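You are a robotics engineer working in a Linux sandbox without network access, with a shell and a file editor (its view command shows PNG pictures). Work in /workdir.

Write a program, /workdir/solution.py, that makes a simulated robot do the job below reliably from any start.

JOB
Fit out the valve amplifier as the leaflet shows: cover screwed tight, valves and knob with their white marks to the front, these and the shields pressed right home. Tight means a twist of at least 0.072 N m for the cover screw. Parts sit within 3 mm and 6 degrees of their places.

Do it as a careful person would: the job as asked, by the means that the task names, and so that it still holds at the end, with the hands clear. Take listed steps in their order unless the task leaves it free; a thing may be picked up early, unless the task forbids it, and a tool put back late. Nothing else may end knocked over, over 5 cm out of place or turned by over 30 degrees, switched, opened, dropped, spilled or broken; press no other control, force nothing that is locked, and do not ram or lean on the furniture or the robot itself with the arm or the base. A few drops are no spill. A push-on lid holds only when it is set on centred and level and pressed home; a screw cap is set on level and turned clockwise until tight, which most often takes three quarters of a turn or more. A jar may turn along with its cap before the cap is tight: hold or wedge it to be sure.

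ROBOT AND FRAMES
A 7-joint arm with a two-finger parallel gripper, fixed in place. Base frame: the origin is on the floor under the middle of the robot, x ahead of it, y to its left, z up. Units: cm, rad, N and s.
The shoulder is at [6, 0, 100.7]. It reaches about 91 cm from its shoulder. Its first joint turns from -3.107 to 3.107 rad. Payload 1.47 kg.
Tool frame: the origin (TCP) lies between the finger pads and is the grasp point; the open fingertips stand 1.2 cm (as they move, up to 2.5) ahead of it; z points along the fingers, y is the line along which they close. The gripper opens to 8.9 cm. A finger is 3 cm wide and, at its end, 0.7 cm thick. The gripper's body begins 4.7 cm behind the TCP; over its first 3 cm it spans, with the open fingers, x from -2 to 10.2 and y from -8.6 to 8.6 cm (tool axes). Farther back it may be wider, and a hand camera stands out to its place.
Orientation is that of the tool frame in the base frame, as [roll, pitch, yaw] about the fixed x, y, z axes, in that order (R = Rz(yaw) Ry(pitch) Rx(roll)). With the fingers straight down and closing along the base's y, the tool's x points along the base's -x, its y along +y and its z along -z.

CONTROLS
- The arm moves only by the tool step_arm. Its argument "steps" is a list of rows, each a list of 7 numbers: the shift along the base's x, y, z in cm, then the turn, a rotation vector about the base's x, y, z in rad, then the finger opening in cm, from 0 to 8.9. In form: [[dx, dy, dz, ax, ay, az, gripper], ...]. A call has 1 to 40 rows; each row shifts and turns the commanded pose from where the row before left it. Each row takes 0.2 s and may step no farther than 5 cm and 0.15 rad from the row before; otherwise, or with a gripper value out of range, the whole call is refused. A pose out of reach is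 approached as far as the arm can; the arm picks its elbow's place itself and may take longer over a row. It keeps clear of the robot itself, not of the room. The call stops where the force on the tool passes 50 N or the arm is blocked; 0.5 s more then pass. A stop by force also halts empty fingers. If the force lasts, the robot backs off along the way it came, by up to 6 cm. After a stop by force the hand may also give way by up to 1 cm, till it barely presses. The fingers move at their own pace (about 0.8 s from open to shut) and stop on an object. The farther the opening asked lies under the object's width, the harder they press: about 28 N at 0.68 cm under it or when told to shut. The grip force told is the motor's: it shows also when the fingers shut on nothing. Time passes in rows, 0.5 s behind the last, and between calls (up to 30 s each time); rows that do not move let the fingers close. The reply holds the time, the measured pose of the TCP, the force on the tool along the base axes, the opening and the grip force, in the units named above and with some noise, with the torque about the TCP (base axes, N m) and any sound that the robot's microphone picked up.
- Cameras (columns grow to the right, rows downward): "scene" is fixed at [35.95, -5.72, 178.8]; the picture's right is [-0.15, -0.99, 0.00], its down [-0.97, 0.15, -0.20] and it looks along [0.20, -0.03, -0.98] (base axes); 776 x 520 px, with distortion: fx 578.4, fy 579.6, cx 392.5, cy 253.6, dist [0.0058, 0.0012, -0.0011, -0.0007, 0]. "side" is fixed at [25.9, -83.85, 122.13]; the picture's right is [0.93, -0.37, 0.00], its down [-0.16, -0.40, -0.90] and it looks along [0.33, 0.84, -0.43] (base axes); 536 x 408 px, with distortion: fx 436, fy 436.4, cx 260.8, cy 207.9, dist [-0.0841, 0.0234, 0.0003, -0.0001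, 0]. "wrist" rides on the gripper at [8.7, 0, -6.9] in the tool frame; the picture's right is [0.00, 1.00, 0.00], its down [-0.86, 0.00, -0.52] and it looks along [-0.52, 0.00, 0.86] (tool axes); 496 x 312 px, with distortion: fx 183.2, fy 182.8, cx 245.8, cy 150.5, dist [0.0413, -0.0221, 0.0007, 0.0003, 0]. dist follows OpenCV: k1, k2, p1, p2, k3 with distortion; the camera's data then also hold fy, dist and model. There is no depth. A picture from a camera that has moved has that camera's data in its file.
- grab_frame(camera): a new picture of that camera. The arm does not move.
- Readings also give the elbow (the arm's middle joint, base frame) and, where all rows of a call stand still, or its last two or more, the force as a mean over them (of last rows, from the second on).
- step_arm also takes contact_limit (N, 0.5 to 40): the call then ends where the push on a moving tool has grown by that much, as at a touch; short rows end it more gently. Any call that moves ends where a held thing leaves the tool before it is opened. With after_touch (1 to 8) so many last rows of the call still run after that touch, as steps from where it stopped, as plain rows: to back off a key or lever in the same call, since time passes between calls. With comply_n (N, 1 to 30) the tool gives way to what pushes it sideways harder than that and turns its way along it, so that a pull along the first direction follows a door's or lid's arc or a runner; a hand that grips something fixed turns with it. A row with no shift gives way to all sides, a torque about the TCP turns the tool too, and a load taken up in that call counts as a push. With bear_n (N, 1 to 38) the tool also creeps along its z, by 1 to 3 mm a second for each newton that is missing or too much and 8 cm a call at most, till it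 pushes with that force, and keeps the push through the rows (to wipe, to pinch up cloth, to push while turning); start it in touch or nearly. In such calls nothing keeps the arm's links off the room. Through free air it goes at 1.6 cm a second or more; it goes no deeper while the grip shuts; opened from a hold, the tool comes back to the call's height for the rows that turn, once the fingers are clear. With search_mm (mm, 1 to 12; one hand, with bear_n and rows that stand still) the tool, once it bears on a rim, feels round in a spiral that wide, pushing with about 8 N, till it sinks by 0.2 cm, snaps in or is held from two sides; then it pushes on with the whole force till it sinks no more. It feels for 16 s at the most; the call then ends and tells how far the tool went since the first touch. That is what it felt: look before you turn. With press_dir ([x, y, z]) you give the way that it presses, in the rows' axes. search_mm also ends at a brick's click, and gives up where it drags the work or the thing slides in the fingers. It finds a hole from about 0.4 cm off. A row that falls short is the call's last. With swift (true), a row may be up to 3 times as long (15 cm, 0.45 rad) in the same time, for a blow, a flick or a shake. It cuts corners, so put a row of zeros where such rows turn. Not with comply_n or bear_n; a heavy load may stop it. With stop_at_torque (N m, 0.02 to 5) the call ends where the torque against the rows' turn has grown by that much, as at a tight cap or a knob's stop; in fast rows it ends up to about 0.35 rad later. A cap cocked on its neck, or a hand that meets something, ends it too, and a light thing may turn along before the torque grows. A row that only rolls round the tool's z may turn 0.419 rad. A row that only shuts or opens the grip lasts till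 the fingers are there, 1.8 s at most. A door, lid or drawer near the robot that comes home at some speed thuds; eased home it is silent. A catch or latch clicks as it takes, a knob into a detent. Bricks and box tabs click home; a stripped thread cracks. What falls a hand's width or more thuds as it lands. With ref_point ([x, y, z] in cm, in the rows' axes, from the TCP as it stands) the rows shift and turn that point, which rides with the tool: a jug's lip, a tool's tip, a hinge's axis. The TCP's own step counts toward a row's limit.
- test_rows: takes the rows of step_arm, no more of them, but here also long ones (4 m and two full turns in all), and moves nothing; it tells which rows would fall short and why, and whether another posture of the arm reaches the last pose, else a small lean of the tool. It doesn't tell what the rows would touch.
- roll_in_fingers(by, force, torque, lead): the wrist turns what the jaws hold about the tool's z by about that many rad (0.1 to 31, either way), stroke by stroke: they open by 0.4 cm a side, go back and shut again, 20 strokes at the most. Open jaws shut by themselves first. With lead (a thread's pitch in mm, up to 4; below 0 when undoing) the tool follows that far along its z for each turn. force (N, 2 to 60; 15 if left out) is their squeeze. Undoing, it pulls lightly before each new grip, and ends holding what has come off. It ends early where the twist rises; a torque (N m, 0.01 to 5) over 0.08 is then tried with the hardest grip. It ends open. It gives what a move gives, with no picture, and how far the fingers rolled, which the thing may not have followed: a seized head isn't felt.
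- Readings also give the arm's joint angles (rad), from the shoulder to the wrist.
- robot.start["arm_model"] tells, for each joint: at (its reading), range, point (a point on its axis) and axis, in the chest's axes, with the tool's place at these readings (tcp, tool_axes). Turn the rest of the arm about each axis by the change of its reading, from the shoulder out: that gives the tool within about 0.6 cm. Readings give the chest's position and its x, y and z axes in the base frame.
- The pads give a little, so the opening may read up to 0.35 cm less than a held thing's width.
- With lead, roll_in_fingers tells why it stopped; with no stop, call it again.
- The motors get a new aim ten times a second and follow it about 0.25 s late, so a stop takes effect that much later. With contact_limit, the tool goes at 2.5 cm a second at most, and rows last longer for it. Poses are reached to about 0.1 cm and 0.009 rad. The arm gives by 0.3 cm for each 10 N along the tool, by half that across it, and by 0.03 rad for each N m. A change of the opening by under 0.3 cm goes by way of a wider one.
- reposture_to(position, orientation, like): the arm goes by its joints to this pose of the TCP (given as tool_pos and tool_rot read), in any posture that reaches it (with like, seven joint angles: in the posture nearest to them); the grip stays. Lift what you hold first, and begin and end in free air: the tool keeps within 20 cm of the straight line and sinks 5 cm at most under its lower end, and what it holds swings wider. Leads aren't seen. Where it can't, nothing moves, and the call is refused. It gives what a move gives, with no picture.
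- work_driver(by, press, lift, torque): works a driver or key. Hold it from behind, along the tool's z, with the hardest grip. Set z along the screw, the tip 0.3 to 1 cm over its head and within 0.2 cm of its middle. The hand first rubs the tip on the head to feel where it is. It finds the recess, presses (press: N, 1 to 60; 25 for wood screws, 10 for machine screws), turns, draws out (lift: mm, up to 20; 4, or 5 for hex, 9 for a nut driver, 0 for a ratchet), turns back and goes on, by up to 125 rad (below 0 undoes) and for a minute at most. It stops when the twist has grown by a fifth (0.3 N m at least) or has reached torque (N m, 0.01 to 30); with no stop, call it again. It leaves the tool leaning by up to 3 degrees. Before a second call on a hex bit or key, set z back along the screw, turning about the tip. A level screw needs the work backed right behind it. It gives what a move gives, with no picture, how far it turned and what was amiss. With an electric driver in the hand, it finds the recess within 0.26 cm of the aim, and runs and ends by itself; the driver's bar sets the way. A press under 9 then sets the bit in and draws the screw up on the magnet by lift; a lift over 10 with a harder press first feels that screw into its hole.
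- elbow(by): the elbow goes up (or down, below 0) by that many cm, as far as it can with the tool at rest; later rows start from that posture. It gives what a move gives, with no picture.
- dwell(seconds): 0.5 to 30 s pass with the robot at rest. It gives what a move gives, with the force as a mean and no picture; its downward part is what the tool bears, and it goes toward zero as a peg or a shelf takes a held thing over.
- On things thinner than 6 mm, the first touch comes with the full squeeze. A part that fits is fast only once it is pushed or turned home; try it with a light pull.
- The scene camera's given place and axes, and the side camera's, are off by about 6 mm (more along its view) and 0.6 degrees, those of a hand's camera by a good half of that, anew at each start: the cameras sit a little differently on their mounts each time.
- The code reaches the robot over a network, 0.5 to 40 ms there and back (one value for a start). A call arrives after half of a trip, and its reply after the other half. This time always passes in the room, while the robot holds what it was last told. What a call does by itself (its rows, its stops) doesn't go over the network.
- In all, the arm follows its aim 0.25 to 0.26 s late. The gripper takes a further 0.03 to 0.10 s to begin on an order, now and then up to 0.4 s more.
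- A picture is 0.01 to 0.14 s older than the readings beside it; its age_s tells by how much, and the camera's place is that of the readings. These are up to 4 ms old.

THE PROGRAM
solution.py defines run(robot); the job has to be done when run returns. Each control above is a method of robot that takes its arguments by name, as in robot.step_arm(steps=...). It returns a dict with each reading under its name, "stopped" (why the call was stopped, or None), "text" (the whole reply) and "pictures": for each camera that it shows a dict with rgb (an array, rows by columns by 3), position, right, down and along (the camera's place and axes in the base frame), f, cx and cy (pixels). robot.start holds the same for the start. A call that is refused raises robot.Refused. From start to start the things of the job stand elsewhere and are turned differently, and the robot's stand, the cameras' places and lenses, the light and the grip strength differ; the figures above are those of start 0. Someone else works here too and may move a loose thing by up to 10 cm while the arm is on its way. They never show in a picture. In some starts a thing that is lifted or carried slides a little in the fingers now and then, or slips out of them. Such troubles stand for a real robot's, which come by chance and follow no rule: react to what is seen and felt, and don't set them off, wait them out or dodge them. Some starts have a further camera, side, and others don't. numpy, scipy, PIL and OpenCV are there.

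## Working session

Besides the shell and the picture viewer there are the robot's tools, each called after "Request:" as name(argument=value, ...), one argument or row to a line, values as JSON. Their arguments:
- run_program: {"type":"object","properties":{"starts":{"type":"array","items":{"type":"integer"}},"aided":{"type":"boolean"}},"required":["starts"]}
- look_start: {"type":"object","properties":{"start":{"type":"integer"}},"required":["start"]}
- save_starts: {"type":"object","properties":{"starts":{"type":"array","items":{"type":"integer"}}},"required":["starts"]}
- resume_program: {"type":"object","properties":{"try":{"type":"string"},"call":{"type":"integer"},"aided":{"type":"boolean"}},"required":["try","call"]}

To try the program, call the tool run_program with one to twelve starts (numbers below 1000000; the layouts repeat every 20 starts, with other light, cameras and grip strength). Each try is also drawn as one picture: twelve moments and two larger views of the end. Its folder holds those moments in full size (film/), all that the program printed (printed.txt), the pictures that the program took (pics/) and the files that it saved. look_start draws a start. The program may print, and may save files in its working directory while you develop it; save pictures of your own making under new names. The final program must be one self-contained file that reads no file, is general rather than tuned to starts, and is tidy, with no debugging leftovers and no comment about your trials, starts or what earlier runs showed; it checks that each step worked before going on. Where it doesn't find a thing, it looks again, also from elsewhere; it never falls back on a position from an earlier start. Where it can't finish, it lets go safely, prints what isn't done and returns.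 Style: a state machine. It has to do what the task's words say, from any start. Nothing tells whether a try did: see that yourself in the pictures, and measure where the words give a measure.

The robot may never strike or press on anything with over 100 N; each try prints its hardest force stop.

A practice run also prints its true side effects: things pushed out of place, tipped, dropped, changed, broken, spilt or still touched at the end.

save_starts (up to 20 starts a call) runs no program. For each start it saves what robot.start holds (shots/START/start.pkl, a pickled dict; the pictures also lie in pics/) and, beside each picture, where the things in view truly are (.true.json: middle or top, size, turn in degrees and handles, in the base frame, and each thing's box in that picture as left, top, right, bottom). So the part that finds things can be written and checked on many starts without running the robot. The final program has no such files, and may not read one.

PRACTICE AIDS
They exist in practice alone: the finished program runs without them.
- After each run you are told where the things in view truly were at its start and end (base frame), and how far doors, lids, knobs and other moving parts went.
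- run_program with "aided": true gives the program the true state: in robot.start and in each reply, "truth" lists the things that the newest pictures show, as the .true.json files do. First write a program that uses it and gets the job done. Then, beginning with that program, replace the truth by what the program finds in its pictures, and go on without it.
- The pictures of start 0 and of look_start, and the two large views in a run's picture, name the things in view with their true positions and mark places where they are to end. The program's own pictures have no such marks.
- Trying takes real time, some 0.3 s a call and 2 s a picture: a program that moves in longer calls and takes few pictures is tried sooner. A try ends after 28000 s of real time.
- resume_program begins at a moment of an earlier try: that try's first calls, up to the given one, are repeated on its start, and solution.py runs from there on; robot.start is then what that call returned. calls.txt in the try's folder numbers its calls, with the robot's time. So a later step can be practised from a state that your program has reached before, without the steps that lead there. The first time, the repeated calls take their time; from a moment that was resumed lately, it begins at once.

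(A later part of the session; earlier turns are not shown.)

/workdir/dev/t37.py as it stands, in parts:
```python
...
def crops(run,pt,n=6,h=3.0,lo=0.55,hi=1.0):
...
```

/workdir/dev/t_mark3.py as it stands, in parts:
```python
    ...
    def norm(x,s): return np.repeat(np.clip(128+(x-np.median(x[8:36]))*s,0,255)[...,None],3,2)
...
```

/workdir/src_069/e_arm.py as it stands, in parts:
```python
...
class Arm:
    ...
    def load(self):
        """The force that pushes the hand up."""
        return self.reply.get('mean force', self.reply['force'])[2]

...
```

View /workdir/runs/069_start1040/film.png

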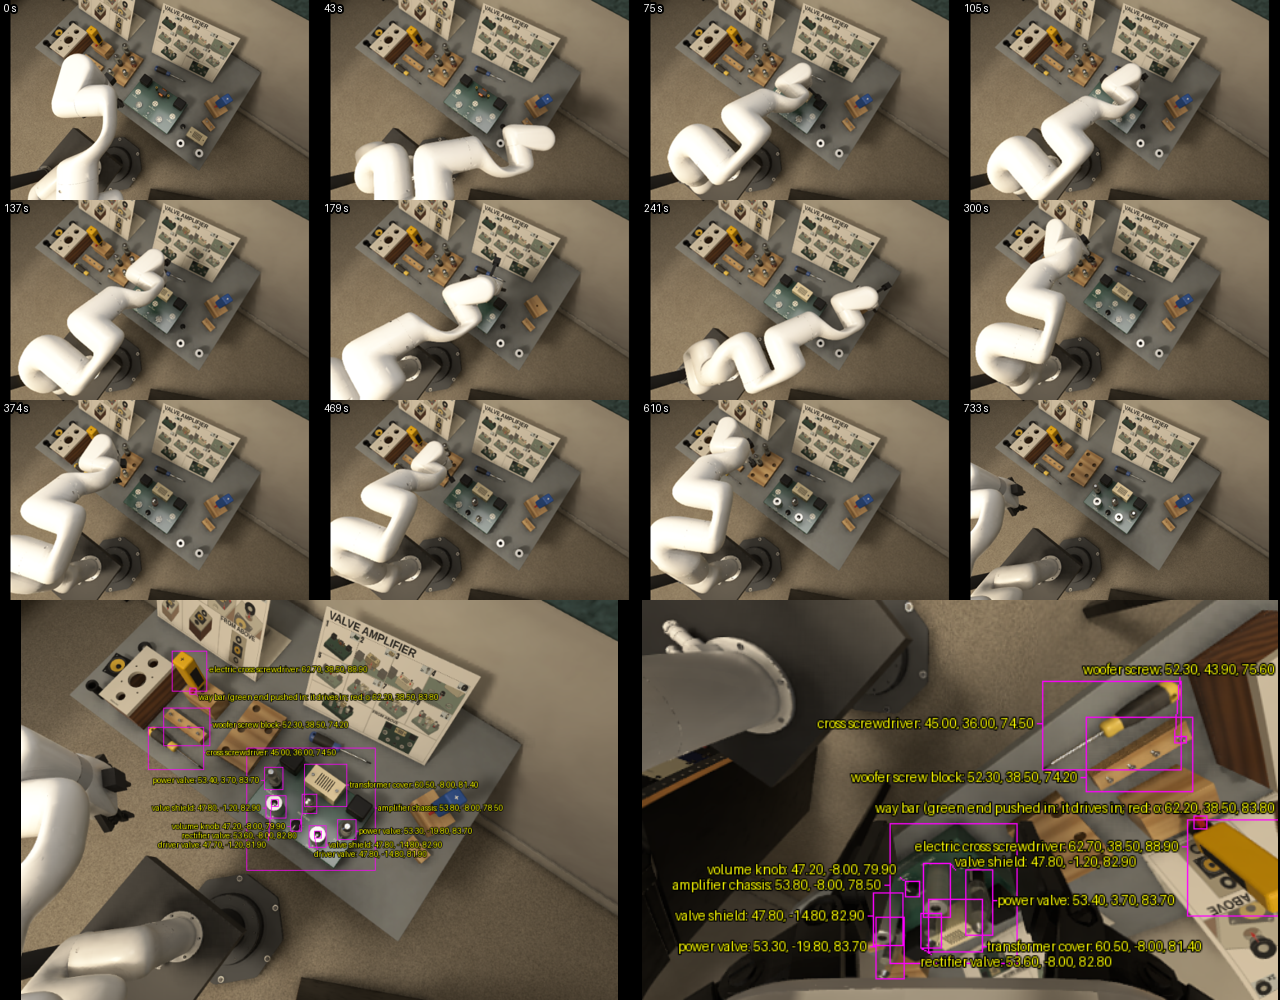

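```bash
cd /workdir; python3 - <<'E'
import sys; sys.path.insert(0,'dev')
from t37 import *
rows=[crops('069_start1040',(60.4,-8,84),h=6.5,lo=0.45),
      crops('069_start1040',(60.4,-11.9,84),h=2.0,lo=0.45),
      crops('069_start1040',(60.4,-4.1,84),h=2.0,lo=0.45),
      crops('069_start1044',(65.4,-8,84),h=6.5,lo=0.45),
      crops('069_start1044',(65.4,-4.1,84),h=2.0,lo=0.45),
      crops('069_start1044',(65.4,-11.9,84),h=2.0,lo=0.45)]
cv2.imwrite('v/a.png',np.vstack(rows))
E
for s in 1044 1045; do echo $s; cat runs/069_start$s/printed.txt; done
grep -n "start \|trial\|debug\|TODO\|open(" solution.py | head -20; python3 -m pyflakes solution.py 2>&1 | head
```

```text
1044
grasp: the knob is not in the fingers
carry: the knob is not in the fingers
The amplifier is fitted out.
1045
grasp: the knob is not in the fingers
The amplifier is fitted out.
617:        """A pose near start with the camera about that high over the target, and by that slant to that side of it."""
1262:        trials = (pixels + np.tensordot(grid, moves, 1)).reshape(len(grid), -1, 2).astype(np.float32)
1263:        slope_x, slope_y = (cv2.remap(image, trials, None, cv2.INTER_LINEAR).reshape(len(grid), -1, 3, 3).mean(2)
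1780:            fits = [fit_outline(picture, kind, foot + start, axes, freedoms) for start in starts]
python3.13: No module named pyflakes
```

View /workdir/v/a.png

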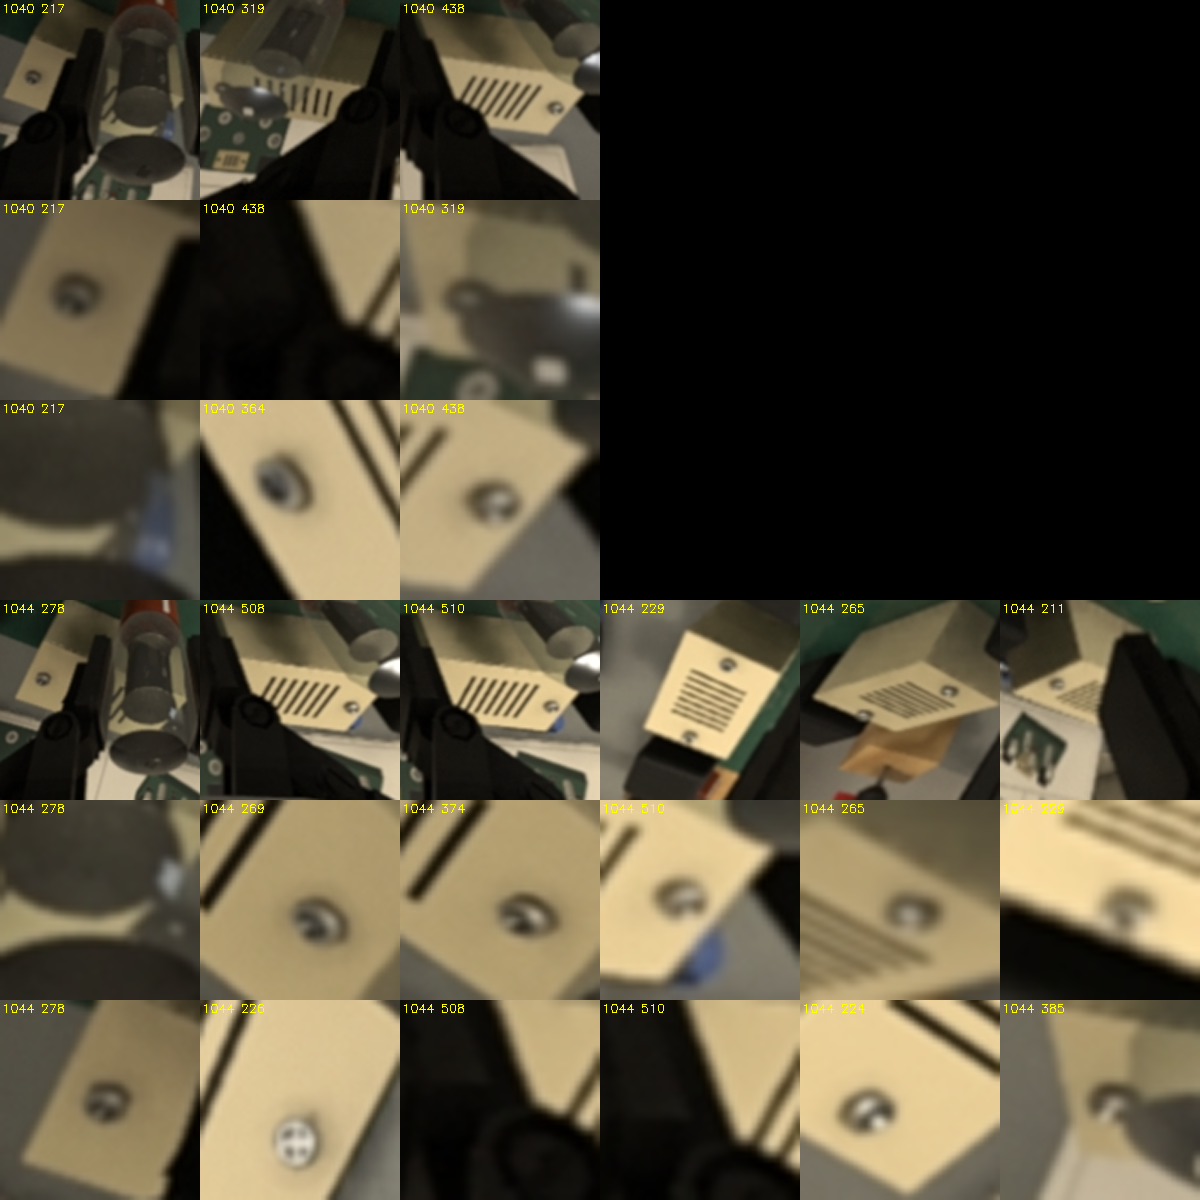

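```bash
cd /workdir; python3 - <<'E'
import glob,json,cv2,numpy as np
rows=[]
for run,pt in (('069_start1044',(69.3,-26.8,74.8)),('069_start1045',(73.3,-17.8,74.8))):
    fs=sorted(glob.glob(f'runs/{run}/pics/*.json'))
    print(run,[f.split('/')[-1][:-5] for f in fs if 'scene' in f])
    ims=[]
    for f in fs:
        n=int(f.split('/')[-1][:3])
        if 'wrist' not in f or not 165<n<290: continue
        d=json.load(open(f))
        if np.linalg.norm(np.array(d['position'])-pt)>24: continue
        im=cv2.resize(cv2.imread(f[:-5]+'.png'),(310,195)); cv2.putText(im,f'{run[-4:]} {n}',(3,14),0,0.5,(0,255,255),1); ims.append(im)
    print(len(ims)); ims=ims[:15]
    while len(ims)%5: ims.append(ims[0]*0)
    rows+=[np.hstack(ims[i:i+5]) for i in range(0,len(ims),5)]
cv2.imwrite('v/a.png',np.vstack(rows))
E
```

```text
069_start1044 ['000_scene', '003_scene', '191_scene']
7
069_start1045 ['000_scene', '002_scene']
2
```

View /workdir/v/a.png

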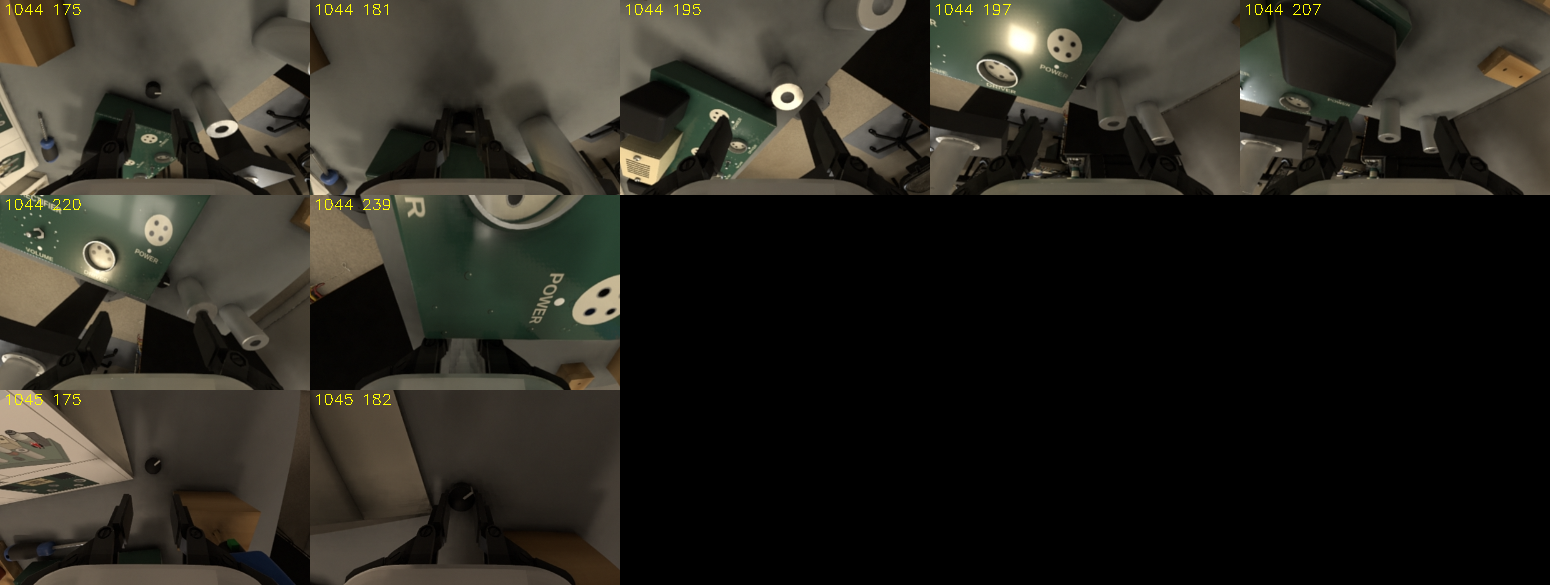

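```bash
cd /workdir; python3 - <<'E'
import glob,json,cv2,numpy as np
rows=[]
for run in ('069_start1044','069_start1045'):
    fs=[f for f in sorted(glob.glob(f'runs/{run}/pics/*wrist.json')) if int(f.split('/')[-1][:3])<=182][-6:]
    ims=[]
    for f in fs:
        d=json.load(open(f)); n=f.split('/')[-1][:3]; print(run,n,np.round(d['position'],1))
        im=cv2.resize(cv2.imread(f[:-5]+'.png'),(496,312)); cv2.putText(im,f'{run[-4:]} {n}',(3,16),0,0.6,(0,255,255),1); ims.append(im)
    rows+=[np.hstack(ims[i:i+3]) for i in (0,3)]
cv2.imwrite('v/a.png',np.vstack(rows))
E
```

```text
069_start1044 142 [ 63.4 -37.5 118.1]
069_start1044 159 [ 71.1 -25.6 100.1]
069_start1044 161 [ 71.2 -24.   93.4]
069_start1044 172 [ 63.5 -17.7 100.4]
069_start1044 175 [ 66.1 -37.8  90.2]
069_start1044 181 [ 65.7 -36.9  82. ]
069_start1045 147 [ 69.7 -26.5 116.8]
069_start1045 159 [ 75.3 -18.3 100.3]
069_start1045 162 [69.8 -8.7 91.5]
069_start1045 173 [ 66.4  -9.4 100.1]
069_start1045 175 [ 85.3 -19.4  93.3]
069_start1045 182 [ 87.4 -19.5  85. ]
```

View /workdir/v/a.png

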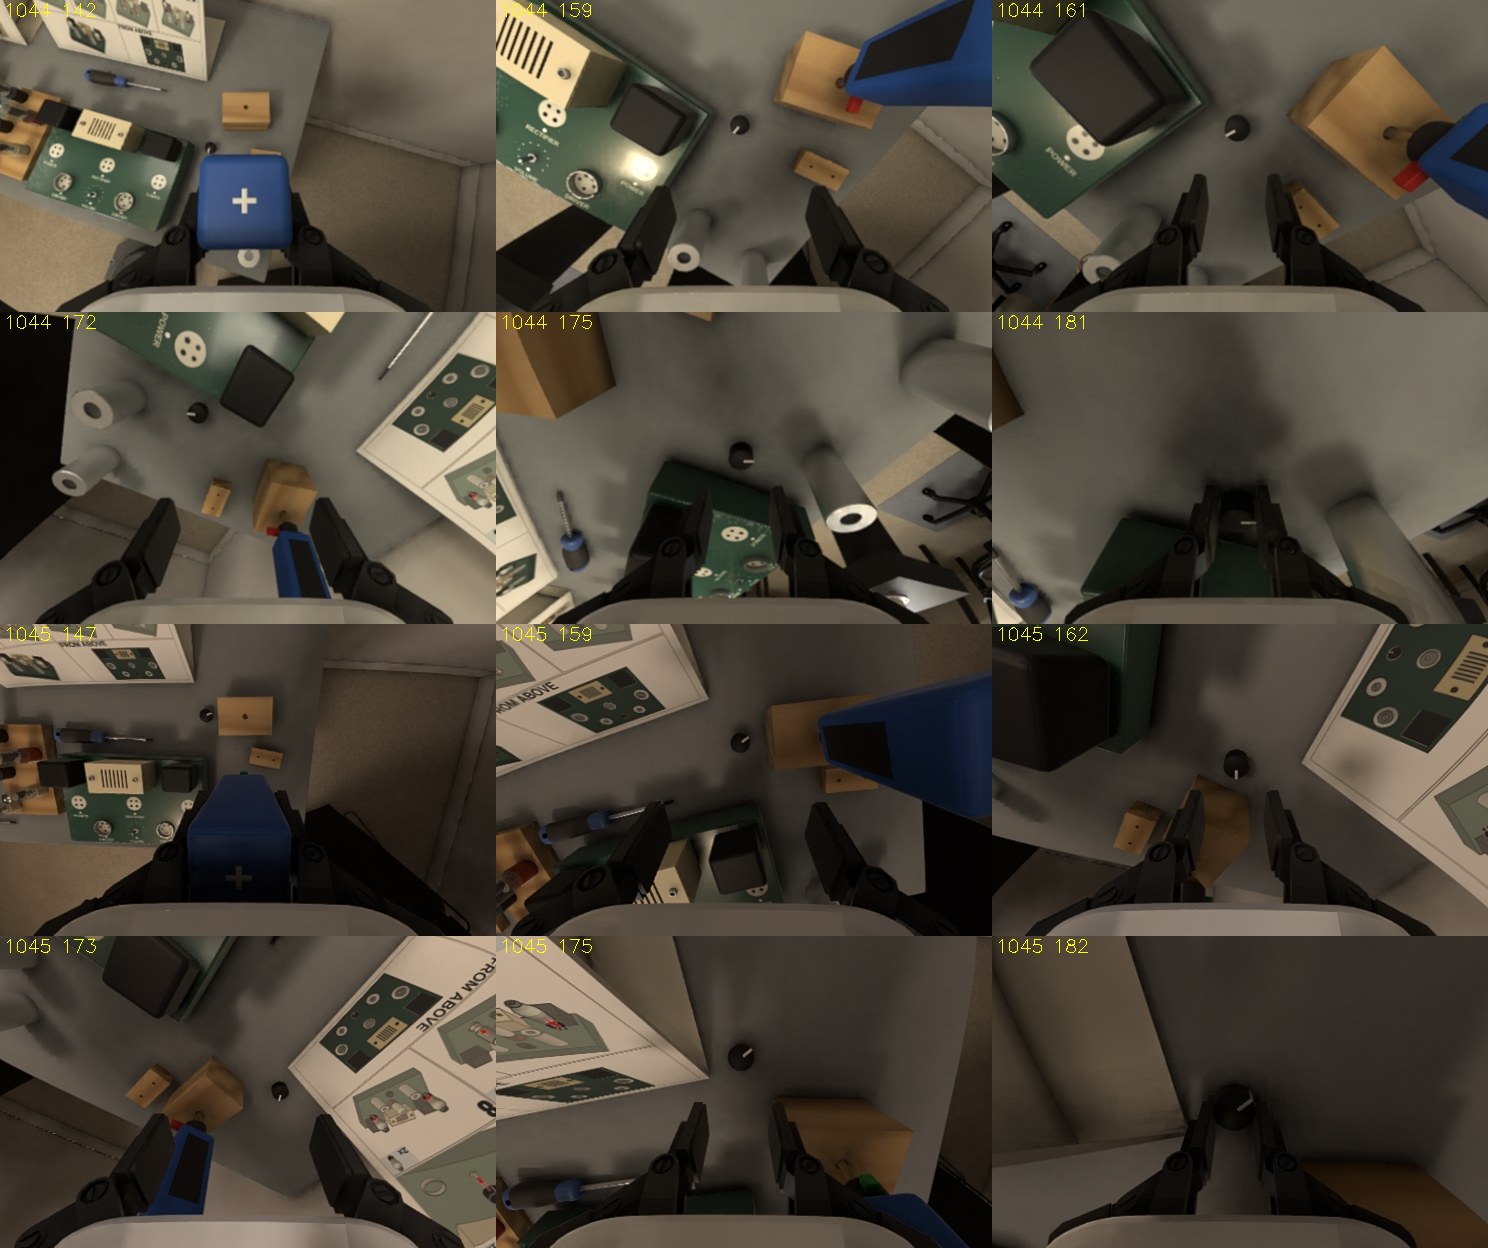

